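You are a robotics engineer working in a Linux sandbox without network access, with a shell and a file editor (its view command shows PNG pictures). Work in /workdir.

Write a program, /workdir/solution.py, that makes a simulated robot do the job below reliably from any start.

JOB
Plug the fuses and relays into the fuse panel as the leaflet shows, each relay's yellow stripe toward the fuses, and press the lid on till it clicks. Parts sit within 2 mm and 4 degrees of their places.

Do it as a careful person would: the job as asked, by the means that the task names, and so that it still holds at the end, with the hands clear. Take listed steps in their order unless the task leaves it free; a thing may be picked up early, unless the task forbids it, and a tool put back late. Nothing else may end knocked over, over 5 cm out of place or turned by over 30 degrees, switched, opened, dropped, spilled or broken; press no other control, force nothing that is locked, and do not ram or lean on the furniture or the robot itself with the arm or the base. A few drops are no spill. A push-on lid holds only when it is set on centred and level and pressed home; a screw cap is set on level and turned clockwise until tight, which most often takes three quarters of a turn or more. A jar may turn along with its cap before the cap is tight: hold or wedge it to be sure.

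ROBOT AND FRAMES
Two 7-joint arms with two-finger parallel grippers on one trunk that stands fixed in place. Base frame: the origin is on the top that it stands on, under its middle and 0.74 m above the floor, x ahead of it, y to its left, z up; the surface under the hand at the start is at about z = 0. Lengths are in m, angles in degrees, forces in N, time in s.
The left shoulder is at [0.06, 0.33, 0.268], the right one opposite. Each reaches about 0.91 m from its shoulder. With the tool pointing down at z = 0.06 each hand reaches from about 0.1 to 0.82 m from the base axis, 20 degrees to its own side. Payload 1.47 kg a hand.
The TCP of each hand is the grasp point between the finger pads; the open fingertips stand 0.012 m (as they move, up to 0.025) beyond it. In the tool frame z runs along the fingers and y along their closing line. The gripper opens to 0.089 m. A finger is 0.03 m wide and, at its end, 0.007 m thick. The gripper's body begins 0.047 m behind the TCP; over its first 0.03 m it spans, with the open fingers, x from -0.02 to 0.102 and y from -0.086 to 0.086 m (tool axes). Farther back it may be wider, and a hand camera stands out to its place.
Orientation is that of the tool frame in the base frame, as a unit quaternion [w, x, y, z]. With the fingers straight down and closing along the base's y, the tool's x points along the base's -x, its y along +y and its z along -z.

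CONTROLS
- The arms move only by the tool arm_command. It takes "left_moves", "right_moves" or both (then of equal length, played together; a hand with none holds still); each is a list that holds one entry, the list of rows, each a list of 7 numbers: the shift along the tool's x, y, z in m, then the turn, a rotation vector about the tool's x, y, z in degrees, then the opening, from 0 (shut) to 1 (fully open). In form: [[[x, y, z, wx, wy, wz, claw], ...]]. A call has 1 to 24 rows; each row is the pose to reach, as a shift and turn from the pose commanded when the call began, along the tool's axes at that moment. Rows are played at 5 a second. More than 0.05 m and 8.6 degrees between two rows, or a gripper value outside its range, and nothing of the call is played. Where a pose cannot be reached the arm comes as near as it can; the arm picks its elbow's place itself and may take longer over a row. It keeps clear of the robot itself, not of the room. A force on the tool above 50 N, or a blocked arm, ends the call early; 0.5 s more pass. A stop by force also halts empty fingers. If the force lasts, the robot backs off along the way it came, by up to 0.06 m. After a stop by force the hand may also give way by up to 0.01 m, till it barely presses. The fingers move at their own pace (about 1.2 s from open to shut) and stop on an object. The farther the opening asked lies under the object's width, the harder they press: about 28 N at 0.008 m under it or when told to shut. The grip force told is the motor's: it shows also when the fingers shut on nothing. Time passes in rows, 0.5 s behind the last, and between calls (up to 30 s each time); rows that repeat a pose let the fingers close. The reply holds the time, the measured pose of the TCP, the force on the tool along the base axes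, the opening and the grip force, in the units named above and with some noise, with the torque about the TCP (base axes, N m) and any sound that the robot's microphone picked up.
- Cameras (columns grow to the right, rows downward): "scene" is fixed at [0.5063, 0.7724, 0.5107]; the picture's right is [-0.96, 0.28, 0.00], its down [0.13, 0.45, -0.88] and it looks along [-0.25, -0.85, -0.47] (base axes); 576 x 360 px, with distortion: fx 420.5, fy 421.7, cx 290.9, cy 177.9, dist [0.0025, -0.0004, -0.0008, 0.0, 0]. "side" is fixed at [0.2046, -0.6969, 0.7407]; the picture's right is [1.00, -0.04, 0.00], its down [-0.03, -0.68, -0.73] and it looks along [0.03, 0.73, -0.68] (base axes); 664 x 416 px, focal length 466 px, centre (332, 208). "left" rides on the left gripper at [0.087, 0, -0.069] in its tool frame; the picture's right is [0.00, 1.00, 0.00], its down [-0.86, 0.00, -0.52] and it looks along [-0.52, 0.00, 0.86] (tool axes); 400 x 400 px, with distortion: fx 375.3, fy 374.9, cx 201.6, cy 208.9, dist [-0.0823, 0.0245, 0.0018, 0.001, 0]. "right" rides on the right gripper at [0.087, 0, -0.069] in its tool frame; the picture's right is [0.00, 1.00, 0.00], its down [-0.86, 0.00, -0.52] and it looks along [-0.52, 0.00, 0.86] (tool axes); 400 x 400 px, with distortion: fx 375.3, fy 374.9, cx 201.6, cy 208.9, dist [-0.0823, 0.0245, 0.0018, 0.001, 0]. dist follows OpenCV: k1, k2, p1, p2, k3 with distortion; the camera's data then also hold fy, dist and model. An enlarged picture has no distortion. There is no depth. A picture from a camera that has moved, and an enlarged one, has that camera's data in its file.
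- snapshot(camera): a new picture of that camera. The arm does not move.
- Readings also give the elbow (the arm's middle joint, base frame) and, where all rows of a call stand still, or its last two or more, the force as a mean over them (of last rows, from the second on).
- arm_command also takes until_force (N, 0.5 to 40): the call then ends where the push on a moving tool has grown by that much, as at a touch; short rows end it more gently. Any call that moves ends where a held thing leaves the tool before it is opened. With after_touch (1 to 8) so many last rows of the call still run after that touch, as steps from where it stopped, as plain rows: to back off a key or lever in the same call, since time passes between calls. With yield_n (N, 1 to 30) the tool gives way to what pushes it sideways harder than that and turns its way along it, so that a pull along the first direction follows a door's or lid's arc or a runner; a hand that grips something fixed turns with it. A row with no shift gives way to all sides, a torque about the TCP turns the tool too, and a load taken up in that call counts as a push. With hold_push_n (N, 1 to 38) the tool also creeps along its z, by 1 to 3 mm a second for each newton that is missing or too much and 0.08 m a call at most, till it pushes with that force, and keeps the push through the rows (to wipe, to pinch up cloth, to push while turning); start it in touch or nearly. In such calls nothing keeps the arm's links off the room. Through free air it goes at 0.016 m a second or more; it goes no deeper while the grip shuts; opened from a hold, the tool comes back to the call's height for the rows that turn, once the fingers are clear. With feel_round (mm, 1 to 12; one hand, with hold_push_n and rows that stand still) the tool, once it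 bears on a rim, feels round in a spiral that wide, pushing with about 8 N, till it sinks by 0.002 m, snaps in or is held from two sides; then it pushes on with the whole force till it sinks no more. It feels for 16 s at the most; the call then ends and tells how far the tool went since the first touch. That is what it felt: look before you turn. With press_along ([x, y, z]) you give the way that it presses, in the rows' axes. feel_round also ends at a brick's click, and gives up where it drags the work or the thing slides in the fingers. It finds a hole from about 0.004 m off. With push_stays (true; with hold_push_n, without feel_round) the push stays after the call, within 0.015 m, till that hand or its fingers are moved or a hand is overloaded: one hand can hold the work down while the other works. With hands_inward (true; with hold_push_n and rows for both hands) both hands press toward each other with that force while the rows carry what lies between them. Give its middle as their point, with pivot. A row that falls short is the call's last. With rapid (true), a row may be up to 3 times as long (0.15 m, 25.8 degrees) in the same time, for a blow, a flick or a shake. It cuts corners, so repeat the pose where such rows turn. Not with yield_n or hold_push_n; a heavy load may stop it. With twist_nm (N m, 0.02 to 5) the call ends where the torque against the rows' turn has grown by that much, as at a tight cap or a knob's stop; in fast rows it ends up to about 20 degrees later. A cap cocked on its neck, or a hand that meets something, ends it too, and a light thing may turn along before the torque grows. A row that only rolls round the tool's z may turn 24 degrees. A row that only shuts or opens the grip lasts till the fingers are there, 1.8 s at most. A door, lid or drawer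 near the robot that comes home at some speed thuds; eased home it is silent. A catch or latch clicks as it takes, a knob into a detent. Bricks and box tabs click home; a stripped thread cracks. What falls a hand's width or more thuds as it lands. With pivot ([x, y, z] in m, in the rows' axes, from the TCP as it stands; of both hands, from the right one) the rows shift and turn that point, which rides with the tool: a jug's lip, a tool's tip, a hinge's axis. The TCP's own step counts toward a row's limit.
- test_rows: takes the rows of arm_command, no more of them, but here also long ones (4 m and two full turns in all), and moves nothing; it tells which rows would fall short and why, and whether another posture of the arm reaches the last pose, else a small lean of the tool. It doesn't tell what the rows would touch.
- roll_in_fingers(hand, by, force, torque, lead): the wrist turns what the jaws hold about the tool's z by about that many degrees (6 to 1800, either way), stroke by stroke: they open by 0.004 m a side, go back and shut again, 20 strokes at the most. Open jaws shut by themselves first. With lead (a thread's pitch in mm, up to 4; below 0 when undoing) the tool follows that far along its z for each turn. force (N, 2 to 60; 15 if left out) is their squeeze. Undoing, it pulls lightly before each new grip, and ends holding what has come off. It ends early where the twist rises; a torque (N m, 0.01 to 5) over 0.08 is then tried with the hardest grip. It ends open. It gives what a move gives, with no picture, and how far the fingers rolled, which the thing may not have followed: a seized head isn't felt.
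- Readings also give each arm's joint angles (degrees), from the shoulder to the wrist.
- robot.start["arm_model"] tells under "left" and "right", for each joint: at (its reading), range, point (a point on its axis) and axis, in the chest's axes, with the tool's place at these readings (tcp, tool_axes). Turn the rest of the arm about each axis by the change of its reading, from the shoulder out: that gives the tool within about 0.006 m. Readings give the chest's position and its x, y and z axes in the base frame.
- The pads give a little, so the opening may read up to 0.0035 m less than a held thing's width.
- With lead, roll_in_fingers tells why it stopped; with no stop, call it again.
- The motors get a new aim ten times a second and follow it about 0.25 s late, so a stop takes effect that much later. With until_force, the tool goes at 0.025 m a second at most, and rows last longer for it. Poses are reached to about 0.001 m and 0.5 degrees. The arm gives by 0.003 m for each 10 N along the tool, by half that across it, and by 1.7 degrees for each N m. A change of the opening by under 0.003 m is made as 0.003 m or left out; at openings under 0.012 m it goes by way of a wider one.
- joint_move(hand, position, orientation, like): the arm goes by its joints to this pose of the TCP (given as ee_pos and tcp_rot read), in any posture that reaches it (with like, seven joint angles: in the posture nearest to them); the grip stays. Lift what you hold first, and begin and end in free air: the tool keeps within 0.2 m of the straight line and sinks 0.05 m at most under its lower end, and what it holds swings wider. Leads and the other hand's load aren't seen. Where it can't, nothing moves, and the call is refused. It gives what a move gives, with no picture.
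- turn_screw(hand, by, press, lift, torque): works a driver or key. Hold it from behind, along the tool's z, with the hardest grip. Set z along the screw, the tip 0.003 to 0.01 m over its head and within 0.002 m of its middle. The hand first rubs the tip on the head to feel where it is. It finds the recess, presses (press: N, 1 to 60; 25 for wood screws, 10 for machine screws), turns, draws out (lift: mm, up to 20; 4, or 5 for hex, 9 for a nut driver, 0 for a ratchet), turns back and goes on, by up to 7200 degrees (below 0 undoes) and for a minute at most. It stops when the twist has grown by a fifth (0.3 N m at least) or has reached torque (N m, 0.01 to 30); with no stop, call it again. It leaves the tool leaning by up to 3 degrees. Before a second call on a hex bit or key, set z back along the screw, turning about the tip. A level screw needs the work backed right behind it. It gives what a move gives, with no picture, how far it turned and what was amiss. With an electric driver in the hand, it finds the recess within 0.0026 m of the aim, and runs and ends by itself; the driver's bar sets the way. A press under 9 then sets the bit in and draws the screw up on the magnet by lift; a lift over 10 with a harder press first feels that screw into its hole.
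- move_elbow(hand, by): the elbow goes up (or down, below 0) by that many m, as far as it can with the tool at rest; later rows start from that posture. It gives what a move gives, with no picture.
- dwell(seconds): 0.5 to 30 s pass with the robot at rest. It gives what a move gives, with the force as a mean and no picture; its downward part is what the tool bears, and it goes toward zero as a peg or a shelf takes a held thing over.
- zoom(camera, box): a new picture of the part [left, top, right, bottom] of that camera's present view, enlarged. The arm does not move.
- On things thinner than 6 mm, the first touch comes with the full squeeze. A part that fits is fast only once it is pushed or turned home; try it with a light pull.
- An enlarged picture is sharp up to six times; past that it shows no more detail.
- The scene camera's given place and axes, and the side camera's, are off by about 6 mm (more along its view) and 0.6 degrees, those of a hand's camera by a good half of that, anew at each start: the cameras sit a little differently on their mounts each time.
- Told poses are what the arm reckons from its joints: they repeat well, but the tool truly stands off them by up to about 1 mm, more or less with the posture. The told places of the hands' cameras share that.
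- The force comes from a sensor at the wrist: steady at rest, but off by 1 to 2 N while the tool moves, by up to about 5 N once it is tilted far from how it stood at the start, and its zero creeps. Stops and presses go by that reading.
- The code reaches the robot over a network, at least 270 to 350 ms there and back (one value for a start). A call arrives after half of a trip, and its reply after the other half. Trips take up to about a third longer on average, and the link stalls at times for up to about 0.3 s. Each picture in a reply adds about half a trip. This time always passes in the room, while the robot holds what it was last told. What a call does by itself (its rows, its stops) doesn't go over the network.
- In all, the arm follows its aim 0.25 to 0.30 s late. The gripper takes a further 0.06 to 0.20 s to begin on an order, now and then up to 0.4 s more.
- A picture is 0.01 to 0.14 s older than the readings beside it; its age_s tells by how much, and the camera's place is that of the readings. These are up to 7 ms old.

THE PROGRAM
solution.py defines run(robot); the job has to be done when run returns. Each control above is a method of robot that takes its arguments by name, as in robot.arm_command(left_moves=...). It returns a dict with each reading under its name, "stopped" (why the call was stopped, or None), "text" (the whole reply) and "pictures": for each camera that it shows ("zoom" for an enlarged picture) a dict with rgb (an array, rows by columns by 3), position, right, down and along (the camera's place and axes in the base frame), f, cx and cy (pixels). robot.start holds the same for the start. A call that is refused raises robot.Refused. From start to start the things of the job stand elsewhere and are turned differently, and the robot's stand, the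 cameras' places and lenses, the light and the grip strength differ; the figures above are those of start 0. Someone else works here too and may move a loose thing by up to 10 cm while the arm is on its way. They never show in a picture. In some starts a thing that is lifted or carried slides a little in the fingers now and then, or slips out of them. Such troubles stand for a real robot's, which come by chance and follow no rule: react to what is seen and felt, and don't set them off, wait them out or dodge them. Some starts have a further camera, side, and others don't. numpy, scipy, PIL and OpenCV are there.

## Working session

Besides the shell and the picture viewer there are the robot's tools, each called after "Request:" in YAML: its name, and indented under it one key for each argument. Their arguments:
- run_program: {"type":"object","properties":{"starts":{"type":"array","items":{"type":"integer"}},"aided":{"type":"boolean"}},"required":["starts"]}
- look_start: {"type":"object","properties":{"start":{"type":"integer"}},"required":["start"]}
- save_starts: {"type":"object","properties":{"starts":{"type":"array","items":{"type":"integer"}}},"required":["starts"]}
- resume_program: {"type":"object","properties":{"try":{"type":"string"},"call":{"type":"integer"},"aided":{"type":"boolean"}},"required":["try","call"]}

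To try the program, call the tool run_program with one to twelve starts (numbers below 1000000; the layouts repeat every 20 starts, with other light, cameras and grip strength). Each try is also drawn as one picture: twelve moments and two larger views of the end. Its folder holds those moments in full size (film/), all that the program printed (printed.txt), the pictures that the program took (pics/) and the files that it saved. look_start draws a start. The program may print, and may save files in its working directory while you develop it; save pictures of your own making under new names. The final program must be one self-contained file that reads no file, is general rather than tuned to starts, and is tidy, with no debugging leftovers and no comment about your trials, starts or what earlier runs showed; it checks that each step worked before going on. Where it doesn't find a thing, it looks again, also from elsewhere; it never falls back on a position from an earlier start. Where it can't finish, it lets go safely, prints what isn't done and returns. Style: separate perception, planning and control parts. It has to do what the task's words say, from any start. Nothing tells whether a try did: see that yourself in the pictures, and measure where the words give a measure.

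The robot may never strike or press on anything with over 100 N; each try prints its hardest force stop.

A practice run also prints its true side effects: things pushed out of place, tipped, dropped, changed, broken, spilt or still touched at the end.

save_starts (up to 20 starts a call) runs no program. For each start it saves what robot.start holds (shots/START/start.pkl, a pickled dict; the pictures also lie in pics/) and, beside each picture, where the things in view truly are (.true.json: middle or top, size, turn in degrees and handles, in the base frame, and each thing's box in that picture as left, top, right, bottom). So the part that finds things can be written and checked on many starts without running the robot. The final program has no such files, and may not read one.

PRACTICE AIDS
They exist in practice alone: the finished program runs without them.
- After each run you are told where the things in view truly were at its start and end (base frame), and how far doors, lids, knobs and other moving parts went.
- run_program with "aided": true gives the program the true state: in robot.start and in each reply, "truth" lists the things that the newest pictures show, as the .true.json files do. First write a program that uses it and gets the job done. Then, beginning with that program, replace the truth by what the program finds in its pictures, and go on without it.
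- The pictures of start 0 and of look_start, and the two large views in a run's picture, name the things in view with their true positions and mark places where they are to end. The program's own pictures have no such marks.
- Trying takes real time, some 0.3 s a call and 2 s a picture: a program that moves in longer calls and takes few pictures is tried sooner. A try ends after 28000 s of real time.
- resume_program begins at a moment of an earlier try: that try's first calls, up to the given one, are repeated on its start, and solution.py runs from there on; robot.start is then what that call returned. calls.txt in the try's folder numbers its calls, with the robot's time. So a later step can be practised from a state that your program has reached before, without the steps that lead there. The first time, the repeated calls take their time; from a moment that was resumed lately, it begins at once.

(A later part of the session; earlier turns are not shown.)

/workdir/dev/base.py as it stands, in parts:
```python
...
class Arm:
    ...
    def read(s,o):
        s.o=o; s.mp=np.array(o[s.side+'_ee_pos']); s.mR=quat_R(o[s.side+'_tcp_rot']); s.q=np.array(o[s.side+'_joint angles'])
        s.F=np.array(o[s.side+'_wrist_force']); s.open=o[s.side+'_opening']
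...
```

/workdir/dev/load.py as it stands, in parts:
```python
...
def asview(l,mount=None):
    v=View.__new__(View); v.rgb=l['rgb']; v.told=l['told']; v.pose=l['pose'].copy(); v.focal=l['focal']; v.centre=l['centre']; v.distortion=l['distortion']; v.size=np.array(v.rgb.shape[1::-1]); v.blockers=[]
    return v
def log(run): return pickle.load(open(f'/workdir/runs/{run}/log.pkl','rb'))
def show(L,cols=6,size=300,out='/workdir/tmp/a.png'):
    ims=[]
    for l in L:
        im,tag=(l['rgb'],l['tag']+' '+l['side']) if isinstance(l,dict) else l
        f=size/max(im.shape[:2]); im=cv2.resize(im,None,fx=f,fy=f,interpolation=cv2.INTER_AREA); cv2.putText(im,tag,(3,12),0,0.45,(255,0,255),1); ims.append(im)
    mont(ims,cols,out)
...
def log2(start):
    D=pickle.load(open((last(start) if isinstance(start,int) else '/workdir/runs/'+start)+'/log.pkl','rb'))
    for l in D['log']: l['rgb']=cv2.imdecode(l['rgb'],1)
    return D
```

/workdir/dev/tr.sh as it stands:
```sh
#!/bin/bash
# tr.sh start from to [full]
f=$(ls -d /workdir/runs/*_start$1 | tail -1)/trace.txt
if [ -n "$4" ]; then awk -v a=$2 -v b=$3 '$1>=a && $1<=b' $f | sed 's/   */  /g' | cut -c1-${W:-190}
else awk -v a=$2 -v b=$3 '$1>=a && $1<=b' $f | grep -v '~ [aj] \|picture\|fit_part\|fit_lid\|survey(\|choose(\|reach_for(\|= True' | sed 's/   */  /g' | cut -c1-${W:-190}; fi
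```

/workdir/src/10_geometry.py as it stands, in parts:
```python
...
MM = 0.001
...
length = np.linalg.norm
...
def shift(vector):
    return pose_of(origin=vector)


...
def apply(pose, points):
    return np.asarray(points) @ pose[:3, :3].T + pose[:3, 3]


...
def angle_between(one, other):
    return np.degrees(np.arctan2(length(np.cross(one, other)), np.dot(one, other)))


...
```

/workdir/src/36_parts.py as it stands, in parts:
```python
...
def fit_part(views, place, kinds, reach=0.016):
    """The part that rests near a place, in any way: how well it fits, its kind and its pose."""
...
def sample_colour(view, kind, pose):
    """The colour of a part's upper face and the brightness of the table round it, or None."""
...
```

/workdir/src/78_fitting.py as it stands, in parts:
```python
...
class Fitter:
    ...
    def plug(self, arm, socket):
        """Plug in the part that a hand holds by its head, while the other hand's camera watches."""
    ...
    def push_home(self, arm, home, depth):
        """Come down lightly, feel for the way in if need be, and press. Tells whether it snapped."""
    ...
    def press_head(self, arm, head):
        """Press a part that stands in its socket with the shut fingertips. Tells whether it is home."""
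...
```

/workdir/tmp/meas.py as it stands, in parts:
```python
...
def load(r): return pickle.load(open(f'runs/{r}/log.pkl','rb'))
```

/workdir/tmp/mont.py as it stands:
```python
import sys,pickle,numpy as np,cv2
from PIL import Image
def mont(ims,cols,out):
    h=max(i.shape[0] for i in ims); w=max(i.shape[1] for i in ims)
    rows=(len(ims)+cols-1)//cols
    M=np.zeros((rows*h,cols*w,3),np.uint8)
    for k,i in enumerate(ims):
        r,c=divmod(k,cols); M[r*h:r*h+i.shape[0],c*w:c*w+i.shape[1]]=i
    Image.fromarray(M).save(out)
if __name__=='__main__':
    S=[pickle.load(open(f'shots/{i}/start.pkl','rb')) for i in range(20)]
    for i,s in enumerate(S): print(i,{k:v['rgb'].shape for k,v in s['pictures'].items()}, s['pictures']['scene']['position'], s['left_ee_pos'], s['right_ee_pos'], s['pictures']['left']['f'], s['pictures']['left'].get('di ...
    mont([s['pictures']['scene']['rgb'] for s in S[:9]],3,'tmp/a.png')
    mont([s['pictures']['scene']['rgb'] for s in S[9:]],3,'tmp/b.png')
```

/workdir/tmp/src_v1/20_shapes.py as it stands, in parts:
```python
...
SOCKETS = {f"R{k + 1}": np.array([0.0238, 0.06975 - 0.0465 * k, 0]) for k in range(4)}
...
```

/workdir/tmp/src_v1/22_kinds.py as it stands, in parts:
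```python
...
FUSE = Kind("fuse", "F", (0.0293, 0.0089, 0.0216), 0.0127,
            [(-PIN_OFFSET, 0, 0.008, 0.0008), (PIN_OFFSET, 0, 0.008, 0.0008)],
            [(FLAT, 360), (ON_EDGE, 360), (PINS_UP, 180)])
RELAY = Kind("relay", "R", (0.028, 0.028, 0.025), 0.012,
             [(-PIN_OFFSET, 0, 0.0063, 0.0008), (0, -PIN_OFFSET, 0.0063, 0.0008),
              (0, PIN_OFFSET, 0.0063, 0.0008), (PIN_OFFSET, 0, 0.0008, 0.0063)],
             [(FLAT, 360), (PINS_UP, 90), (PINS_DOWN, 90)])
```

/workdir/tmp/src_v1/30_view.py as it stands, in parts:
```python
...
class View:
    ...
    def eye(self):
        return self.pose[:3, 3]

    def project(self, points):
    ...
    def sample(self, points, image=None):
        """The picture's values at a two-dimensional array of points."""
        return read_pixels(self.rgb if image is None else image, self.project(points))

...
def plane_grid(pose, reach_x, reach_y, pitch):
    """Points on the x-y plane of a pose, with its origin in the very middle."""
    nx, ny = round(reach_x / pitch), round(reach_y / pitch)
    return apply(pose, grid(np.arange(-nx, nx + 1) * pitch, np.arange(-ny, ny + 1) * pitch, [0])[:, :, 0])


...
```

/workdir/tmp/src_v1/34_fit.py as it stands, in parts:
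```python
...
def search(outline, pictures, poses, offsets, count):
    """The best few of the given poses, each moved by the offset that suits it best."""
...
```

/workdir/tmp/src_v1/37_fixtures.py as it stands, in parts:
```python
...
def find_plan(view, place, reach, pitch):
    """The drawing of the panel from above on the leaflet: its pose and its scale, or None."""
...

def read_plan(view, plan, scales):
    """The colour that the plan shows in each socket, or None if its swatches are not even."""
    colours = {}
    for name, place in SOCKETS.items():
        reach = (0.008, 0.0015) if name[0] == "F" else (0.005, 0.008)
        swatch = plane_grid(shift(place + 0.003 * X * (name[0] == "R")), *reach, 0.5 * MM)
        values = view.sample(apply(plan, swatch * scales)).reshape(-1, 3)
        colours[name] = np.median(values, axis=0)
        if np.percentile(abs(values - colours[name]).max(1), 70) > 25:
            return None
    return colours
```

```bash
cd /workdir && W=170 dev/tr.sh 43 100 330 | grep "choose_part\|stripe\|plug(\|!!" | head -24; W=150 dev/tr.sh 43 305 329 full | grep -v picture | sed 's/stopped in row//; s/the force on the tool changed.*//; s/ ~ a / /' | head -40
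cat > tmp/t21.py <<'E'
exec(open('dev/load.py').read())
D=log2('015_start43'); L=D['log']
print({k:np.round(v) for k,v in D['plan'].items()})
idx=[l for l in L if 'read_leaflet' in l['ctx']][-1:]+[l for l in L[:100] if 'plug' in l['ctx']][:2]+[L[k] for k in (64,65,66,67,68,69,80,81)]+[l for l in L[82:110] if 'plug' in l['ctx']][-1:]
show(idx,6,250)
E
python3 tmp/t21.py
```

```text
 100  199.5  choose_part(R1) = [relay@[220, -129, 14],relay@[457, -318, 14],20.05]
 105  210.2  find_stripe(v38, P[300.4, 12.4, 170.7][133.8, 0.3, 0.0]) = P[300.4, 12.4, 170.7][133.8, 0.3, 0.0]
 111  220.8  plug(left, R1)
 125  249.7  choose_part(R2) = [relay@[403, -238, 14],relay@[457, -318, 14],5.694]
 134  268.2  choose_part(R2) = [relay@[403, -237, 14],relay@[457, -318, 14],4.485]
 139  275.4  find_stripe(v43, P[300.4, 18.8, 170.3][112.8, -0.1, 0.1]) = P[300.4, 18.8, 170.3][112.8, -0.1, 0.1]
 139  275.4  !! hand_over: the relay has slid too far for handing over
 139  275.4  !! fetch: the relay has slid too far for handing over
 169  341.5  choose_part(R2) = [relay@[167, -125, 14],relay@[457, -318, 14],1.797]
 174  358.0  choose_part(R2) = [relay@[457, -318, 14],relay@[167, -125, 14],2.364]
 178  366.9  choose_part(R2) = [relay@[458, -318, 14],relay@[167, -125, 14],2.398]
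 186  386.7  choose_part(R2) = [relay@[458, -318, 14],relay@[167, -125, 14],2.34]
 191  397.2  find_stripe(v65, P[301.3, 11.7, 171.2][133.7, 0.1, 0.3]) = P[301.3, 11.7, 171.2][133.7, 0.1, 0.3]
 197  407.6  plug(left, R2)
 245  486.2  !! plug: the pins did not find their slots
 276  558.5  choose_part(R2) = [relay@[167, -125, 14],relay@[445, 155, 14],0.4983]
 281  575.5  choose_part(R2) = [relay@[445, 155, 14],relay@[167, -125, 14],1.303]
 286  590.7  choose_part(R2) = [relay@[445, 154, 14],relay@[167, -125, 14],1.199]
 294  608.1  choose_part(R2) = [relay@[445, 154, 14],relay@[167, -125, 14],1.251]
 299  617.5  find_stripe(v103, P[300.0, -12.4, 171.7][-100.1, 100.0, 42.4]) = P[300.0, -12.4, 171.7][-100.1, 100.0, 42.4]
 305  627.9  plug(right, R2)
 329  668.5  !! plug: the relay did not snap home
 305  627.9  left [299.6, 64.7, 242.8] F[-0.5, 0.6, -0.3] o44.1  
 305  627.9  = right
 305  627.9  = right
 305  627.9  plug(right, R2)
 306  629.8  left [299.9, 64.4, 242.6] F[-0.9, 0.5, -0.4] o88.7  
 307  631.4  ~ j left [309.1, 95.1, 235.6] F[-0.7, 0.5, -0.3] o88.7  
 308  634.0  ~ j right [335.8, -127.5, 179.6] F[-0.3, 0.5, -0.1] o27.9  
 309  635.3  right [335.1, -127.3, 120.3] F[0.0, 0.7, 0.2] o27.9  
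 309  635.3  line_up(right, P[334.5, -126.7, 37.0][180.0, -0.1, 0.0])
 311  635.3  fit_held([v104,v105], relay, P[334.4, -126.8, 120.4][127.2, -127.2, -0.2], P[-0.1, 0.0, 38.2][0.0, -0.0, -90.0]) = [0.6433,P[1.6, -1.2, 3
 311  635.3  push_home(right, P[333.3, -122.7, 75.0][125.3, -125.5, 4.0], 0.012)
 312  637.7  right [334.6, -123.0, 89.7] F[0.0, 0.7, -0.1] o27.9  
 313  640.2  right [334.1, -123.6, 78.1] F[0.1, 0.8, 0.6] o27.9 {'until_force': 5} [' 8 (right hand): 
 314  642.8  right [334.4, -125.0, 74.2] F[-2.6, -1.7, 22.0] o27.9 {'hold_push_n': 22} 
 315  645.5  right [334.3, -125.3, 71.9] F[-1.1, 1.5, 35.9] o27.9 {'hold_push_n': 37} 
 316  646.5  right [334.4, -125.6, 69.2] F[-0.7, 1.2, 36.5] o27.9  
 317  649.2  right [334.1, -126.1, 69.2] F[2.5, 2.0, 1.5] o27.9 {'hold_push_n': 1} 
 317  649.2  = False
 317  649.2  stands_in(right, P[334.5, -126.7, 37.0][180.0, -0.1, 0.0])
 319  649.2  fit_held([v106,v107], relay, P[333.4, -125.6, 69.3][126.3, -126.3, 2.1], P[1.6, -1.2, 38.1][2.9, -2.9, -90.0]) = [0.8428,P[0.3, -2.0, 34.
 319  649.2  = True
 320  651.8  right [333.1, -126.7, 68.3] F[-0.1, 0.7, 0.2] o34.0  
 321  653.2  right [331.9, -126.7, 118.0] F[-0.3, 0.7, 0.5] o34.0  
 321  653.2  press_head(right, [0.335, -0.127, 0.062])
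 322  654.9  right [332.3, -127.1, 117.9] F[-0.2, 0.7, 0.4] o0.0  
 323  655.9  right [334.0, -127.4, 98.4] F[0.1, 1.2, 0.3] o0.0  
 324  658.4  right [334.3, -126.9, 85.8] F[-0.2, 0.7, 1.2] o0.0 {'until_force': 5} [' 7 (right hand): 
 325  661.1  right [335.2, -126.3, 85.7] F[-0.6, -1.2, 21.2] o0.0 {'hold_push_n': 22} 
 326  663.7  right [335.0, -127.0, 85.3] F[-1.4, 0.5, 37.6] o0.0 {'hold_push_n': 37} 
 327  664.8  right [335.0, -127.0, 85.3] F[-3.5, -1.0, 42.8] o0.0  
 328  667.4  right [326.9, -132.9, 85.7] F[-0.2, 0.5, 0.5] o0.0 {'hold_push_n': 1} 
 329  668.5  right [326.8, -133.2, 125.2] F[0.0, 0.8, 0.1] o0.0  
 329  668.5  = False
 329  668.5  !! plug: the relay did not snap home
 329  668.5  recover()
{'R1': array([120.,  77., 126.]), 'R2': array([216., 210., 202.]), 'R3': array([ 72., 141., 141.]), 'R4': array([113., 113., 113.]), 'F1': array([169.,  67.,  62.]), 'F2': array([213., 191.,  72.]), 'F3': array([ 73., 105., 170.]), 'F4': array([218., 128.,  67.]), 'F5': array([113.,  85.,  67.]), 'F6': array([ 79., 144.,  88.])}
```

View /workdir/tmp/a.png

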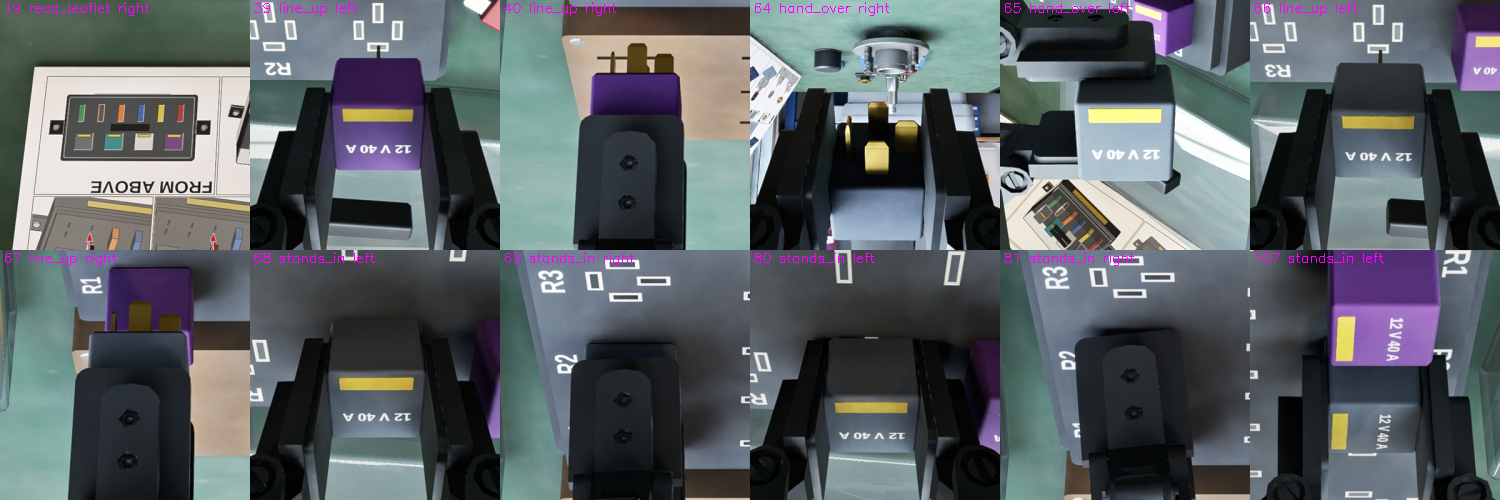

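```bash
cd /workdir && cat > tmp/t22.py <<'E'
exec(open('dev/load.py').read())
D=log2('015_start43'); L=D['log']
ims=[]
for name,place in (('white',(0.408,-0.24,0)),('white',(0.167,-0.125,0)),('grey',(0.452,-0.315,0))):
    for k,l in enumerate(L[:64]):
        v=asview(l); place=np.array(place)
        if v.focal[0]>600 and length(v.project(place+0.014*Z)-v.size/2)<60 and ('inspect' in l['ctx'] or 'survey' in l['ctx'] or 'confirm' in l['ctx']):
            sc,kind,pose=fit_part([v],place,(RELAY,)); s=sample_colour(v,kind,pose)
            print(name,k,round(sc,2),s and (s[0],s[1]), round(angle_between(v.pose[:3,2],-Z)))
            ims.append((v.rgb,f'{name} {k}'))
show(ims,8,190)
E
python3 tmp/t22.py
```

```text
white 25 0.88 (array([240., 241., 246.]), np.float64(97.0)) 0
white 41 0.91 (array([248., 248., 251.]), np.float64(112.0)) 31
white 53 0.96 (array([243., 246., 250.]), np.float64(137.0)) 0
white 59 0.84 (array([255., 255., 255.]), np.float64(147.0)) 32
white 60 0.87 (array([255., 255., 255.]), np.float64(161.0)) 32
grey 61 0.84 (array([111., 116., 129.]), np.float64(100.0)) 32
grey 62 0.79 (array([120., 126., 138.]), np.float64(111.0)) 32
grey 63 0.88 (array([105., 109., 119.]), np.float64(92.0)) 31
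```

```bash
cd /workdir && grep -l "colour_costs\|sample_colour" tmp/*.py; ls tmp/*.pkl | head -40 | xargs -n1 basename | tr '\n' ' '; echo; cat $(grep -l "colour_costs" tmp/*.py | tail -1) | head -50; nproc
```

```text
tmp/t11.py
tmp/t22.py
fix_010_start20.pkl fix_010_start23.pkl fix_011_start21.pkl fix_011_start22.pkl fix_011_start24.pkl fix_011_start25.pkl fix_011_start28.pkl fix_011_start29.pkl fix_011_start32.pkl fix_011_start34.pkl fix_011_start35.pkl fix_011_start39.pkl obs.pkl parts.pkl plans.pkl 
2
```

```bash
cd /workdir && cat tmp/t11.py | head -40; cat > tmp/t23.py <<'E'
exec(open('dev/load.py').read())
for r in sorted(glob.glob('runs/01[25]_start*')):
    D=pickle.load(open(r+'/log.pkl','rb'))
    print(r[5:],' '.join(f"{k}:{int(v[0])},{int(v[1])},{int(v[2])}" for k,v in D['plan'].items()))
    print('    ',' '.join(f"{k}:{int(s[-1][0][0])},{int(s[-1][0][1])},{int(s[-1][0][2])}/{int(s[-1][1])}" for k,s in D['seated'].items() if s))
E
python3 tmp/t23.py
```

```text
exec(open('dev/load.py').read())
D={}
for r in RUNS:
    L,p=fixed(r); D[r]=[]
    blockers=[b.moved(p) for b in PANEL_BOXES]+[TRAY.moved(p@shift(TRAY_OFFSET*[1,s,1])) for s in(1,-1)]+[Column(0.06,s*0.33,0.065,0.33) for s in(1,-1)]+[Column(0,0,0.07,0.12)]
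    S=[asview(l) for l in L if l['tag']=='survey']
    for g in groups(L):
        t=g[0]['truth']; c=np.array(t['centre']); V=[asview(l) for l in g]; V=[v for v in V if v.pixels_per_metre(c)>2500 and v.frames(c,100)]
        for v in V+S: v.blockers=blockers
        s,k,f=fit_part(V,c*[1,1,0],[FUSE if 'fuse' in t['name'] else RELAY],0.006)
        cols=[sample_colour(v,k,f) for v in V]; cs=[sample_colour(v,k,f) for v in S]
        D[r].append(dict(kind=k.letter,pose=f,score=s,n=len(V),cols=[c for c in cols if c is not None],survey=[c for c in cs if c is not None],img=V[0].rgb,truth=t))
pickle.dump(D,open('tmp/parts.pkl','wb'))
012_start10 R1:152,98,153 R2:255,255,245 R3:94,177,173 R4:138,136,133 F1:214,89,80 F2:254,231,89 F3:81,115,186 F4:227,118,61 F5:82,63,50 F6:48,100,61
     R1:170,103,206/121 R2:219,215,213/99 R3:92,187,193/137 R4:90,109,138/79 F1:251,66,66/161 F2:243,237,126/165 F3:131,184,255/159 F4:255,196,129/148 F5:156,119,104/134 F6:104,196,133/144
012_start17 R1:104,71,112 R2:206,208,195 R3:61,128,121 R4:100,105,100 F1:153,63,55 F2:205,191,69 F3:66,102,162 F4:208,120,60 F5:100,79,59 F6:68,136,79
     R1:131,74,142/97
012_start6 R1:127,85,132 R2:210,207,198 R3:78,150,145 R4:122,124,119 F1:176,77,69 F2:211,195,79 F3:80,119,174 F4:213,140,73 F5:123,95,73 F6:88,158,98
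     R1:62,33,89/54 R2:241,237,232/108 R3:29,98,109/54 R4:165,167,169/148 F1:249,103,96/154 F2:255,254,114/159 F3:106,161,247/150 F4:194,83,38/63 F5:145,103,79/130 F6:83,168,101/94
015_start17 R1:103,70,111 R2:205,208,195 R3:60,127,120 R4:99,104,99 F1:153,63,55 F2:205,190,68 F3:66,101,162 F4:208,119,59 F5:99,78,58 F6:69,136,79
     R1:118,66,129/89 R2:236,229,217/94 R3:60,154,153/92 R4:148,155,163/129
015_start40 R1:115,86,150 R2:201,213,217 R3:70,152,164 R4:109,124,135 F1:164,79,82 F2:200,198,89 F3:73,117,189 F4:204,141,83 F5:110,96,85 F6:80,159,112
     R1:177,134,234/157 R2:255,255,255/157 R3:83,212,235/148 R4:125,139,156/128 F1:226,79,81/168 F2:244,251,211/187 F3:127,198,255/203 F4:255,231,181/196 F5:148,117,101/132 F6:108,210,144/150
015_start41 R1:118,84,141 R2:200,204,200 R3:73,148,155 R4:112,119,126 F1:160,73,73 F2:199,190,83 F3:75,115,178 F4:202,135,78 F5:114,92,79 F6:81,154,104
     R1:158,100,185/134 R2:244,246,247/105 R3:89,195,204/137 R4:93,104,120/151 F1:211,72,73/130 F2:244,231,72/138 F3:99,146,224/131 F4:254,183,111/160 F5:169,138,129/134 F6:121,194,141/132
015_start42 R1:103,65,103 R2:194,188,176 R3:64,125,120 R4:101,100,96 F1:153,58,52 F2:194,173,61 F3:64,93,146 F4:195,112,55 F5:100,74,55 F6:69,127,74
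     R1:206,149,241/161 R2:234,228,220/105
015_start43 R1:120,77,126 R2:216,210,202 R3:72,141,141 R4:113,113,113 F1:169,67,62 F2:213,191,72 F3:73,105,170 F4:218,128,67 F5:113,85,67 F6:79,144,88
     R1:186,135,229/153
015_start44 R1:97,65,114 R2:188,185,181 R3:60,123,126 R4:95,98,102 F1:144,59,57 F2:188,171,65 F3:60,91,153 F4:189,108,58 F5:94,72,59 F6:67,130,83
     R1:148,92,179/112 R2:216,212,210/101 R3:81,180,190/133 R4:137,149,165/119 F1:247,82,85/177 F2:254,253,83/155 F3:124,180,255/154 F4:250,168,99/143 F5:146,108,87/150 F6:62,169,95/109
015_start45 R1:107,74,122 R2:197,207,203 R3:41,100,106 R4:56,67,72 F1:158,65,61 F2:197,188,68 F3:53,88,156 F4:158,85,43 F5:56,47,39 F6:34,85,52
     R1:121,63,137/95 R2:254,241,234/119 R3:110,199,203/133 R4:140,170,197/142 F1:248,174,192/199 F2:246,219,91/119 F3:77,108,194/97 F4:227,148,95/107
015_start47 R1:147,92,135 R2:243,228,210 R3:97,170,158 R4:149,141,130 F1:189,75,64 F2:231,203,75 F3:87,119,174 F4:237,145,72 F5:140,101,74 F6:102,171,101
     R1:118,62,124/91 R2:190,188,177/81
015_start48 R1:124,86,136 R2:205,210,206 R3:74,149,147 R4:97,103,102 F1:170,75,69 F2:203,195,78 F3:66,102,161 F4:172,94,46 F5:53,42,31 F6:30,73,42
     R1:70,35,90/113 R2:253,255,255/133 R3:75,180,185/122 R4:164,170,178/148 F1:162,66,65/73 F2:251,245,142/152 F3:28,67,174/69 F4:233,157,82/129 F5:151,125,105/123 F6:154,219,163/151
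015_start49 R1:149,107,166 R2:238,240,232 R3:94,182,180 R4:144,153,152 F1:198,96,89 F2:237,226,102 F3:96,146,206 F4:239,169,93 F5:143,118,95 F6:105,188,126
     R1:120,68,152/151
```

```bash
cd /workdir && cat > tmp/t24.py <<'E'
exec(open('dev/load.py').read())
ims=[]
for s in (45,48,40):
    D=log2('015_start%d'%s); l=[l for l in D['log'] if 'read_leaflet' in l['ctx']][-1]; v=asview(l)
    f=find_plan(v,D['leaflet']@shift(0.15*X),(0.17,0.23),0.4*MM)
    f=find_plan(v,f[0],(0.04,0.075),0.2*MM)
    pts=plane_grid(np.eye(4),0.06,0.11,0.0004)
    im=v.sample(apply(f[0],pts*f[1])).copy()
    for name,p in SOCKETS.items():
        for side in(-1,1):
            q=p+side*Y*(0.0225 if name[0]=='R' else 0.0125)
            cv2.circle(im,(int((q[1]+0.11)/0.0004),int((q[0]+0.06)/0.0004)),2,(255,0,255),-1)
    ims.append((im,str(s)))
show(ims,3,500)
P=pickle.load(open('tmp/parts.pkl','rb')); k=list(P)[0]; print(P[k][0]['truth'].keys(), [ (p['kind'],p['truth']['centre'][:2],len(p['cols'])) for p in P[k]])
print([ (t['name'][:4],t['centre'][:2]) for t in json.load(open(glob.glob('shots/0/pics/*scene.true.json')[0]))['things']])
E
python3 tmp/t24.py
```

```text
dict_keys(['name', 'centre', 'size', 'yaw', 'tilt', 'foot_top_z']) [('F', [0.472, 0.114], 2), ('F', [0.456, 0.228], 2), ('F', [0.362, 0.309], 3), ('F', [0.089, 0.062], 2), ('F', [0.196, 0.205], 2), ('F', [0.4, 0.105], 3), ('R', [0.225, 0.014], 3), ('R', [0.173, -0.29], 2), ('R', [0.457, -0.324], 2), ('R', [0.212, -0.131], 3)]
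[('maxi', [0.472, 0.114]), ('maxi', [0.456, 0.228]), ('maxi', [0.362, 0.309]), ('maxi', [0.089, 0.062]), ('maxi', [0.196, 0.205]), ('maxi', [0.4, 0.105]), ('plug', [0.173, -0.29]), ('plug', [0.457, -0.324]), ('plug', [0.225, 0.014]), ('plug', [0.212, -0.131]), ('fuse', [0.428, -0.055]), ('fuse', [0.639, -0.127])]
```

View /workdir/tmp/a.png

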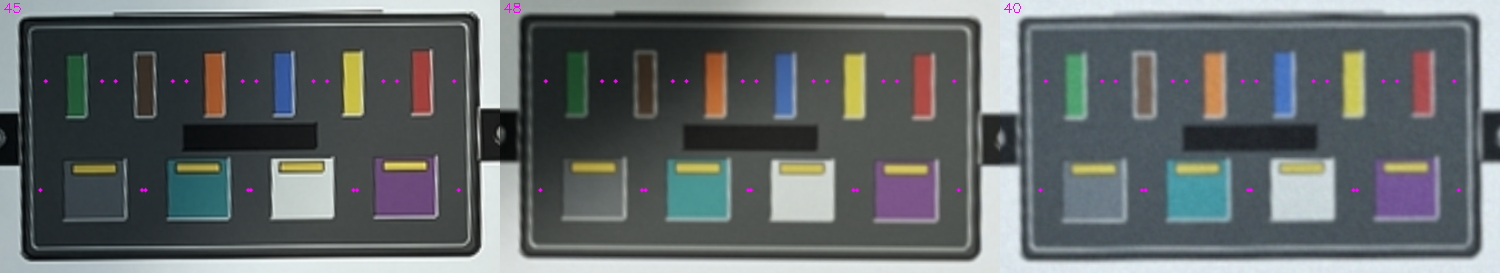

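```bash
cd /workdir && python3 - <<'E'
s=open('src/37_fixtures.py').read(); i=s.index('def read_plan(')
s=s[:i]+'''def read_plan(view, plan, scales):
    """For each socket the colour that the plan shows and the light on it, or None if it is unclear."""
    def values_at(place, reach_x, reach_y):
        return view.sample(apply(plan, plane_grid(shift(place), reach_x, reach_y, 0.5 * MM) * scales)).reshape(-1, 3)

    colours = {}
    for name, place in SOCKETS.items():
        if name[0] == FUSE.letter:
            swatch, aside = values_at(place, 0.008, 0.0015), 0.012
        else:
            swatch, aside = values_at(place + 0.003 * X, 0.005, 0.008), 0.022
        colour = np.median(swatch, axis=0)
        if np.percentile(abs(swatch - colour).max(1), 70) > 25:
            return None
        colours[name] = colour, np.mean([values_at(place + way * aside * Y, 0.005, MM)[:, 1] for way in (-1, 1)])
    return colours
'''
open('src/37_fixtures.py','w').write(s)
E
cat > tmp/t25.py <<'E'
exec(open('dev/load.py').read())
ORDER=['F2','F6','F4','F1','F3','F5','R2','R4','R1','R3']
plans=[];sets=[]
for r in sorted(glob.glob('runs/01[25]_start*')):
    D=log2(r[5:]); v=asview([l for l in D['log'] if 'read_leaflet' in l['ctx']][-1])
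    f=find_plan(v,D['leaflet']@shift(0.15*X),(0.17,0.23),0.4*MM); f=find_plan(v,f[0],(0.04,0.075),0.2*MM)
    plans.append(read_plan(v,*f))
    for k in 'RF':
        if sum(n[0]==k for n in D['seated'])==(4 if k=='R' else 6): sets.append((r[5:],k,{n:s for n,s in D['seated'].items() if n[0]==k}))
P=pickle.load(open('tmp/parts.pkl','rb'))
for r,ps in P.items():
    lay=int(r.split('start')[1])%20
    best=None
    for f in glob.glob(f'shots/{lay}/pics/*.true.json'):
        T=[t for t in json.load(open(f))['things'] if t['name'][:4] in('maxi','plug')]
        if len(T)==10: best=T
    if best is None: print('no full truth',r); continue
    d={}
    for p in ps:
        k=np.argmin([length(np.array(t['centre'])-p['truth']['centre']) for t in best]); d[ORDER[k]]=p['cols']
    for k in 'RF':
        e={n:s for n,s in d.items() if n[0]==k and s}
        if len(e)==(4 if k=='R' else 6): sets.append((r,k,e))
print(len(plans),len(sets))
pickle.dump((plans,sets),open('tmp/colours.pkl','wb'))
for n in SOCKETS:
    a=np.array([[*p[n][0],p[n][1]] for p in plans]); b=np.array([[*s[0],s[1]] for _,_,d in sets if n in d for s in d[n]])
    def st(a):
        mx=a[:,:3].max(1); ch=np.ptp(a[:,:3],axis=1); h=np.degrees(np.arctan2(0.866*(a[:,1]-a[:,2]),a[:,0]-(a[:,1]+a[:,2])/2))
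        return ' '.join(str(np.round(np.percentile(x,(0,50,100)),d)) for x,d in((h,0),(ch/mx,2),(mx/a[:,3],2)))
    print(n,st(a),'|',st(b),len(b))
E
python3 tmp/t25.py
```

```text
13 38Traceback (most recent call last):
  File "/workdir/tmp/t25.py", line 27, in <module>
    a=np.array([[*p[n][0],p[n][1]] for p in plans]); b=np.array([[*s[0],s[1]] for _,_,d in sets if n in d for s in d[n]])
                                                       ~~~~~~~~^^^^^^^^^^^^^^^^^^^^^^^^^^^^^^^^^^^^^^^^^^^^^^^^^^^^^^^^^^
ValueError: setting an array element with a sequence. The requested array has an inhomogeneous shape after 2 dimensions. The detected shape was (56, 4) + inhomogeneous part.
```

```bash
cd /workdir && python3 - <<'E'
import pickle
P=pickle.load(open('tmp/parts.pkl','rb')); k=list(P)[0]; print(P[k][0]['cols'])
E
sed -i "s/d\[ORDER\[k\]\]=p\['cols'\]/d[ORDER[k]]=[(c[0],c[1][1]) for c in p['cols']]/" tmp/t25.py; python3 tmp/t25.py
```

```text
[array([[239., 255., 108.],
       [100., 151., 133.]]), array([[231., 250., 109.],
       [ 95., 144., 126.]])]
13 38
R1 [-93. -71. -48.] [0.36 0.37 0.43] [1.55 1.6  1.78] | [-102.  -82.  -69.] [0.43 0.5  0.68] [0.8  1.69 3.05] 56
R2 [-166.   60.  157.] [0.02 0.06 0.14] [2.2  2.54 3.  ] | [-171.   24.  180.] [0.   0.02 0.1 ] [1.04 2.27 4.09] 64
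R3 [-178.  175.  180.] [0.43 0.5  0.61] [1.66 1.81 1.95] | [-179. -175.  180.] [0.46 0.59 0.8 ] [1.41 1.6  3.45] 50
R4 [-162.   37.  174.] [0.   0.06 0.22] [1.4  1.48 1.65] | [-161. -146.  -90.] [0.01 0.13 0.38] [0.79 1.28 3.67] 59
F1 [-2.  3.  5.] [0.52 0.61 0.66] [1.86 2.15 2.29] | [-8. -1.  4.] [0.34 0.58 0.81] [1.18 1.55 2.28] 51
F2 [50. 54. 59.] [0.56 0.65 0.69] [2.18 2.71 2.85] | [53. 57. 69.] [0.16 0.53 0.8 ] [1.27 1.68 3.2 ] 56
F3 [-147. -141. -139.] [0.5  0.58 0.66] [1.86 2.17 2.44] | [-158. -144. -134.] [0.33 0.56 0.9 ] [1.18 1.68 2.79] 46
F4 [20. 24. 31.] [0.59 0.7  0.73] [2.17 2.84 3.15] | [16. 30. 41.] [0.29 0.58 0.85] [1.29 1.71 3.15] 47
F5 [22. 26. 30.] [0.23 0.41 0.47] [1.24 1.37 1.49] | [ 5. 19. 26.] [0.09 0.32 0.52] [0.97 1.14 1.68] 43
F6 [119. 134. 144.] [0.41 0.48 0.6 ] [1.72 1.91 2.15] | [127. 138. 152.] [0.3  0.54 0.72] [1.18 1.45 2.18] 42
```

```bash
cd /workdir && cat > tmp/t26.py <<'E'
exec(open('dev/load.py').read())
plans,sets=pickle.load(open('tmp/colours.pkl','rb'))
for r,k,d in sets:
    if k=='R': print(r,'W',' '.join(f'{int(s[0][1])}/{int(s[1])}' for s in d['R2']),' G',' '.join(f'{int(s[0][1])}/{int(s[1])}' for s in d['R4']))
E
python3 tmp/t26.py
```

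```text
012_start10 W 244/114 225/106 220/101 215/99  G 72/55 69/51 83/63 107/67 90/63 77/55 109/79
012_start6 W 180/54 185/146 255/140 231/91 237/108  G 147/124 108/116 140/128 166/149 167/148
015_start17 W 221/87 229/94  G 182/143 155/129
015_start40 W 246/147 255/155 233/160 255/141 255/157  G 156/142 139/128
015_start41 W 237/96 228/84 237/80 245/114 229/106 238/124 237/138 246/105  G 169/151 104/151
015_start44 W 203/97 193/97 210/92 191/94 212/101  G 107/92 141/129 159/136 139/119 149/119
015_start45 W 208/84 241/119  G 183/159 170/142
015_start48 W 253/111 255/133  G 166/135 173/140 155/139 182/159 170/148
010_start20 W 231/99 239/97  G 131/118 145/131
010_start23 W 255/115 246/108 238/102  G 138/115 146/120
011_start21 W 236/105 244/113  G 160/139 152/131 133/131
011_start22 W 238/106 213/94 228/101  G 129/109 143/120
011_start24 W 255/88 254/84 227/65  G 154/125 153/124
011_start25 W 229/82 230/93 239/102  G 142/84 152/86
011_start28 W 132/86 219/92 217/100  G 134/104 148/109 151/111
011_start29 W 217/215 184/46  G 69/31 168/112 68/21
011_start32 W 216/89 234/96 217/89  G 74/90 142/116
011_start34 W 225/91 255/115  G 168/143 170/145
011_start35 W 211/78 206/75 209/76  G 103/77 98/76 91/71
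011_start39 W 255/133 254/133  G 165/130 172/137 163/133
```

```bash
cd /workdir && cat > tmp/t27.py <<'E'
exec(open('dev/load.py').read())
plans,sets=pickle.load(open('tmp/colours.pkl','rb'))
rng=np.random.default_rng(0)
def traits(rgb,light,c0,e):
    r,g,b=rgb; hue=np.array([r-(g+b)/2,0.866*(g-b)]); ch=np.ptp(rgb)
    return np.r_[hue/(length(hue)+1e-6),ch/(max(rgb)+1),np.log([ch+c0,max(rgb)+5])-np.array([e[0],e[1]])*np.log(light+5)]
def costs(sw,parts,c0,e,sig,hs):
    w=np.array([traits(*s,c0,e) for s in sw]); s=np.array([np.median([traits(*x,c0,e) for x in p],axis=0) for p in parts])
    for t in(w,s): t[:,3:]-=t[:,3:].mean(0)
    ap=(w[:,None]-s)**2; vivid=np.clip(w[:,2:3]/0.5,0,1)**4
    c=12*np.log1p(ap[...,:2].sum(-1)*vivid/hs**2)+ap[...,2]/sig[0]**2+ap[...,4]/sig[2]**2
    return c+ap[...,3]/sig[1]**2
def margin(C):
    n=len(C); t=np.trace(C); best=(1e9,None)
    for i in range(n):
        D=C.copy(); D[i,i]=1e6; a=linear_sum_assignment(D); best=min(best,(D[a].sum()-t,i))
    return best
cases=[]
for r,k,d in sets:
    names=[n for n in SOCKETS if n[0]==k]
    for p in plans[::2]:
        cases.append((k,'all',r,[p[n] for n in names],[d[n] for n in names]))
        for _ in range(3): cases.append((k,'one',r,[p[n] for n in names],[[d[n][rng.integers(len(d[n]))]] for n in names]))
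for c0,e,sig,hs in ((12,(.6,.6),(.25,.45,.3),.8),(60,(.6,.6),(.25,.3,.3),.8),(60,(.6,.6),(.25,9,.2),.8),(60,(.6,.6),(.25,9,.2),.5),(60,(.6,.6),(.25,9,.2),.35),(60,(.5,.5),(.3,9,.2),.35),(60,(.7,.7),(.3,9,.2),.35),(100,(.3,.6),(.3,.3,.2),.35)):
    R={}
    for k,m,r,sw,ps in cases: R.setdefault((k,m),[]).append(margin(costs(sw,ps,c0,e,sig,hs))[0])
    print(c0,e,sig,hs,' | '.join(f"{k}{m} {np.round(np.percentile(v,(0,2,10,50)),1)}" for (k,m),v in R.items()))
E
python3 tmp/t27.py
```

```text
12 (0.6, 0.6) (0.25, 0.45, 0.3) 0.8 Rall [-4.  -2.1  0.5  5.4] | Rone [-7.1 -3.2 -0.1  5.3] | Fall [3.1 3.4 4.8 6.4] | Fone [0.1 2.5 4.7 6.4]
60 (0.6, 0.6) (0.25, 0.3, 0.3) 0.8 Rall [0.  1.  2.8 5.7] | Rone [-7.7 -1.4  2.1  5.7] | Fall [2.1 2.6 4.2 6.4] | Fone [-0.2  1.8  4.2  6.4]
60 (0.6, 0.6) (0.25, 9, 0.2) 0.8 Rall [3.1 5.4 6.5 9.7] | Rone [-7.8 -2.1  6.1  9.4] | Fall [3.8 4.8 5.4 6.7] | Fone [3.7 4.3 5.2 6.7]
60 (0.6, 0.6) (0.25, 9, 0.2) 0.5 Rall [ 4.1  5.5  7.  11.9] | Rone [-7.8 -2.6  6.6 11.7] | Fall [ 7.3  7.7  8.3 11.9] | Fone [ 6.5  7.2  8.1 11.9]
60 (0.6, 0.6) (0.25, 9, 0.2) 0.35 Rall [ 4.1  5.   6.5 12.2] | Rone [-7.8 -3.1  6.3 12.1] | Fall [ 5.7  7.1  8.8 14.3] | Fone [ 4.9  6.6  8.3 14.4]
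60 (0.5, 0.5) (0.3, 9, 0.2) 0.35 Rall [ 2.6  3.7  5.8 11.6] | Rone [-3.6 -1.1  5.7 11.2] | Fall [ 6.7  7.9  9.5 14.2] | Fone [ 6.1  7.4  8.9 14.2]
60 (0.7, 0.7) (0.3, 9, 0.2) 0.35 Rall [ 1.6  3.1  5.  12.3] | Rone [-14.6  -6.1   5.4  12. ] | Fall [ 4.7  5.2  7.6 13.8] | Fone [ 3.8  4.6  7.2 13.8]
100 (0.3, 0.6) (0.3, 0.3, 0.2) 0.35 Rall [ 4.7  5.4  7.  12.9] | Rone [-8.  -2.6  6.4 12.7] | Fall [ 6.6  8.3 11.  17.3] | Fone [ 5.9  7.8 10.4 17.4]
```

```bash
cd /workdir && cat > dev/ins.py <<'E'
import sys,glob,re,numpy as np
from scipy.spatial.transform import Rotation as R
for r in sorted(glob.glob(f'/workdir/runs/{sys.argv[1]}_start*')):
    L=open(r+'/trace.txt').read().splitlines(); out=[]
    for i,l in enumerate(L):
        if ' plug(' in l: sock=l.split(', ')[1][:2]; side=l.split('(')[1][0]
        if 'close_lid' in l: sock='lid'; tilt=0
        if 'fit_held' in l:
            rv=eval(re.findall(r'\]\[([^\]]*)\]\]$',l)[0]); tilt=np.degrees(np.arcsin(R.from_rotvec(rv,degrees=True).as_matrix()[0,2]))
        if ' push_home(' in l:
            home=eval(re.search(r'P(\[[^\]]*\])',l).group(1)); S=[]
            for m in L[i+1:]:
                if '~ a' not in m: break
                S.append(m)
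            pos=[np.array(eval(re.search(r'(\[[^\]]*\]) F',m).group(1))) for m in S]
            k=[j for j,m in enumerate(S) if 'until_force' in m]
            if not k: out.append(sock+'?'); continue
            k=k[0]; snap=[re.search(r'push_n.: (\d+)',m) for m in S if 'snap' in m or 'click' in m]
            d=pos[-1]-pos[k-1]
            out.append(f"{sock}{side} t{tilt:.0f} h{pos[k][2]-home[2]:.0f}{'*' if any('feel_round' in m for m in S) else ''} d{d[0]:.1f},{d[1]:.1f} s{(snap[0].group(1) if snap[0] else '+') if snap else 'NO'}")
        if 'press_head(' in l: out.append('HEAD')
    print(r.split('start')[1],' | '.join(out))
E
python3 dev/ins.py 015
```

```text
17 R1l t0 h10 d0.3,0.8 s37 | R2l t0 h10 d0.9,-0.4 s22 | R3l t2 h10* d0.8,-0.2 s37 | R4l t2 h9 d1.3,0.3 s37
40 R1l t1 h9* d0.9,-0.2 s37 | R2r t2 h10* d-1.1,-0.7 s37 | R3l t1 h10* d0.4,1.0 s37 | R4l t0 h10* d2.0,0.3 s37 | F1r t-2 h9 d0.9,-1.1 s37 | F2l t1 h9 d-0.1,0.8 s22 | F3l t1 h9 d0.4,0.2 s22 | F4r t-0 h12* d1.0,0.9 s37 | F5r t-2 h7 d1.5,0.6 s22 | F6r t-1 h11* d1.1,0.3 s37 | lidr t0 h5 d-0.6,0.6 s37
41 R1l t-0 h10 d0.7,0.9 s37 | R2r t2 h10* d-0.6,0.2 s37 | R3l t1 h11* d0.0,1.8 s37 | R4l t1 h10* d-1.9,1.2 s37 | F1r t1 h11* d0.3,0.0 s37 | F2r t2 h12* d-0.4,-0.8 s37 | F3r t0 h12* d0.1,-0.4 s37 | F4r t1 h8 d-0.2,0.0 s22 | F5r t0 h11* d-0.4,0.2 s37 | F6r t1 h9 d-0.4,0.1 s37 | lidr t0 h-0 d1.0,0.2 s37
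42 R1l t2 h9 d1.2,0.9 s37 | R2l t-4 h10* d-3.2,0.5 s37
43 R1l t0 h9 d-0.4,-0.4 s37 | R2l t-1 h-0 d-1.6,0.1 sNO | R2l t4 h12* d0.3,1.6 sNO | R2l t6 h-0 d0.2,0.3 sNO | R2r t-4 h3 d-0.5,-3.1 sNO | HEAD | R2? | R2? | R2?
44 R1l t2 h9 d-0.1,1.0 s37 | R2l t0 h12* d0.6,-0.3 s37 | R3l t1 h10* d0.9,0.4 s37 | R4l t4 h9 d1.5,0.0 s37 | F1r t2 h12* d-1.6,0.3 s37 | F2r t1 h9 d-0.7,-1.0 s37 | F3r t-0 h9 d0.0,0.1 s22 | F4r t1 h12* d-0.9,0.4 s37 | F5r t0 h12* d0.6,0.4 s37 | F6l t1 h10 d-0.2,0.9 s22 | lidl t0 h5 d0.2,1.1 s37
45 R1l t-1 h11* d0.9,0.8 s37 | R2l t-4 h8 d-1.1,0.3 s37 | R3l t1 h10 d0.4,0.4 s37 | R4r t1 h12* d0.1,-0.2 s37 | F1r t2 h11* d-1.2,0.4 s37 | F2l t-1 h12* d1.3,-0.2 s37 | F3l t-0 h12* d0.3,0.2 s37 | F4r t2 h9 d-0.4,0.0 s22
47 R1l t1 h10* d0.1,0.8 s37 | R2r t1 h11* d-0.5,0.8 s37
48 R1r t1 h10* d0.7,-0.1 s37 | R2l t1 h10* d-0.3,0.2 s37 | R3l t1 h9 d0.4,0.9 s37 | R4l t3 h9 d0.9,1.2 s37 | F1r t-0 h12* d-0.9,0.3 s37 | F2l t1 h11* d0.6,0.5 s37 | F3l t1 h11* d0.2,0.1 s37 | F4r t-1 h11* d1.6,0.5 s37 | F5r t-1 h12* d1.6,-0.2 s37 | F6l t0 h8 d-0.1,1.4 s22 | lidl t0 h-0 d0.2,0.2 s37
49 R1l t-1 h11* d-1.3,0.3 s37
```

```bash
cd /workdir && f=runs/015_start45/trace.txt; n=$(grep -m1 "out of reach" $f | awk '{print $1}'); W=170 dev/tr.sh 45 $((n-22)) $n | tail -22; cat > tmp/t28.py <<'E'
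exec(open('dev/load.py').read())
D=log2('015_start45'); L=D['log']
ims=[]
for place in ((0.278,0.123,0.008),(0.29,-0.122,0.006)):
    n=0
    for k,l in enumerate(L):
        v=asview(l); place=np.array(place)
        if v.focal[0]>600 and length(v.project(place)-v.size/2)<70 and ('inspect' in l['ctx'] or 'survey' in l['ctx'] or 'confirm' in l['ctx']) and n<3:
            ims.append((v.rgb,f'{k}')); n+=1
show(ims,6,250)
print(D['panel'][:3,3],[t[:3,3] for t in D['trays']])
E
python3 tmp/t28.py
```

```text
 403  825.9  fit_held([v85,v86], fuse, P[235.4, -15.8, 118.2][180.0, 0.2, 0.0], P[0.5, 0.0, 36.1][-0.0, 0.0, 0.0]) = [0.8102,P[-1.7, -0.4, 34.9][-0.0, 1.9, -0.0]]
 403  825.9  push_home(right, P[238.6, -16.2, 71.9][-180.0, 0.0, 3.0], 0.0127)
 409  838.6 persist(F5)
 410  839.9  fetch(F5)
 410  839.9  choose_part(F5) = [fuse@[283, -126, -2],fuse@[274, 117, -1],34.92]
 410  839.9  inspect(fuse@[283, -126, -2])
 417  852.2  choose_part(F5) = [fuse@[285, -125, 8],fuse@[274, 117, -1],34.84]
 417  852.2  = fuse@[285, -125, 8]
 417  852.2  pick(fuse@[285, -125, 8], [])
 417  852.2  make_room(fuse@[285, -125, 8])
 417  852.2  pick(fuse@[285, -125, 8], [])
 417  852.2  push(fuse@[285, -125, 8])
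 418  861.9  = False
 418  861.9  pick(fuse@[285, -125, 8], [])
 418  861.9  pick(fuse@[274, 117, -1], [])
 418  861.9  push(fuse@[274, 117, -1])
 418  861.9  = False
 418  861.9  pick(fuse@[274, 117, -1], [])
 418  861.9  !! make_room: a fuse is out of reach
 418  861.9  !! fetch: a fuse is out of reach
 418  861.9  recover()
 418  861.9  fetch(F5)
[ 0.26  -0.     0.037] [array([ 0.265,  0.217, -0.   ]), array([ 0.266, -0.216,  0.   ])]
```

View /workdir/tmp/a.png

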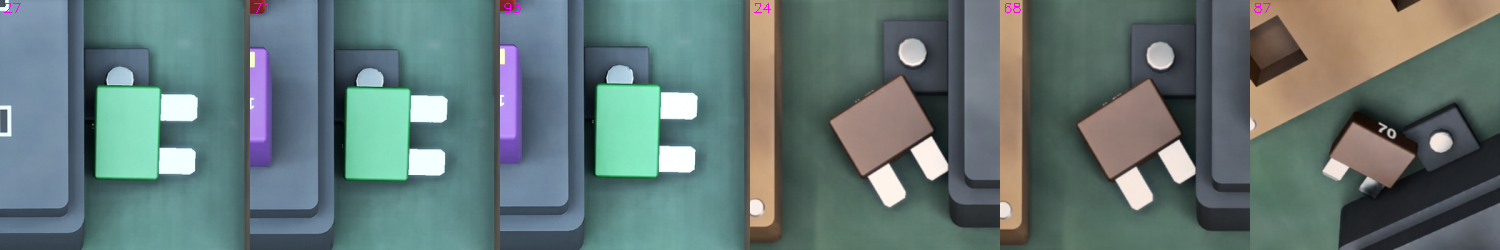

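```bash
cd /workdir && cat tmp/t15.py; cat tmp/t17.py | head -40
```

```text
exec(open('dev/load.py').read())
D=pickle.load(open('tmp/parts.pkl','rb'))
def scene_of(r):
    L,p=fixed(r); sc=Scene(panel=p,trays=[p@shift(TRAY_OFFSET*[1,s,1]) for s in(1,-1)])
    for t in truth(int(r[-2:])):
        if t['name']=='fuse panel lid': sc.lid=upright(np.r_[t['centre'][:2],0],t['yaw']%180-90 if abs(t['yaw']%180-90)<45 else (t['yaw']+90)%180-90)
    l=[l for l in L if l['tag']=='leaflet'][0]; sc.leaflet=find_leaflet(asview(l))
    for d in D[r]: sc.loose.append(Part(FUSE if d['kind']=='F' else RELAY,d['pose']))
    for q in sc.loose:
        if not sc.could_lean(q) or gap_between(q.pose,q.kind.levelled(q.pose))[1]<6: q.pose=q.kind.levelled(q.pose)
    return sc
if __name__=='__main__':
  for r in RUNS:
    sc=scene_of(r); st=pickle.load(open(f'shots/{int(r[-2:])%20}/start.pkl','rb')); K=[Kinematics(st,s) for s in('left','right')]
    def reach(q,g): 
        T=g.tcp_for(q.pose); return [k for k in(0,1) if K[k].solve(T) is not None and K[k].solve(drawn_back(T)) is not None]
    for q in sc.loose:
        G=giving_grasps(sc,q)
        if G and reach(q,G[0]): continue
        t=time.time(); S=shifting_grasps(sc,q); t=time.time()-t
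        g=next((g for g in S if reach(q,g)),None)
        s='NONE' if g is None else 'cost %.1f w %.0f op %.0f tilt %.0f arms %s'%(g.cost,g.width*1e3,g.opening*1e3,angle_between(g.tcp_for(q.pose)[:3,2],-Z),reach(q,g))
        print(r[-2:],q.kind.name,np.round(q.middle,3),'lean %.0f'%gap_between(q.pose,q.kind.levelled(q.pose))[1],'giving',len(G),'shifting',len(S),'%.1fs'%t,s)
__name__='x'; exec(open('tmp/t15.py').read())
rng=np.random.default_rng(1)
def report(r,sc,q,K):
    def reach(q,g): 
        T=g.tcp_for(q.pose); return [k for k in(0,1) if K[k].solve(T) is not None and K[k].solve(drawn_back(T)) is not None]
    G=giving_grasps(sc,q)
    if G and reach(q,G[0]): return 'give'
    t=time.time(); S=shifting_grasps(sc,q); g=next((g for g in S if reach(q,g)),None)
    if g is not None and g.cost<4: return 'shift'
    s='NONE' if g is None else 'cost %.1f w %.0f tilt %.0f'%(g.cost,g.width*1e3,angle_between(g.tcp_for(q.pose)[:3,2],-Z))
    P=shoves(sc,q); h=next((g for g in P if reach(q,g)),None)
    s2='NONE' if h is None else 'cost %.1f %s tilt %.0f'%(h.cost,np.round(h.shove[:2]*1e3),angle_between(h.tcp_for(q.pose)[:3,2],-Z))
    print(r[-2:],q.kind.name,np.round(q.middle,3),'lean %.0f'%gap_between(q.pose,q.kind.levelled(q.pose))[1],len(S),s,'| shove',len(P),s2,'%.1fs'%(time.time()-t),flush=True)
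    return 'shove' if h is not None else 'poor' if g is not None else 'none'
from collections import Counter
C=Counter()
for r in RUNS:
    sc=scene_of(r); st=pickle.load(open(f'shots/{int(r[-2:])%20}/start.pkl','rb')); K=[Kinematics(st,s) for s in('left','right')]
    for q in sc.loose: C[report(r,sc,q,K)]+=1
print(C); C=Counter()
for r in RUNS:
    sc=scene_of(r); st=pickle.load(open(f'shots/{int(r[-2:])%20}/start.pkl','rb')); K=[Kinematics(st,s) for s in('left','right')]
    for q in sc.loose:
        while True:
            q.pose=q.kind.resting(FLAT,np.r_[rng.uniform([0.05,-0.4],[0.5,0.4]),0],rng.uniform(0,360))
            if clearance(sc.obstacles(but=q),apply(q.pose,q.kind.surface))>0.5*MM: break
        C[report('rnd',sc,q,K)]+=1
print(C)
```

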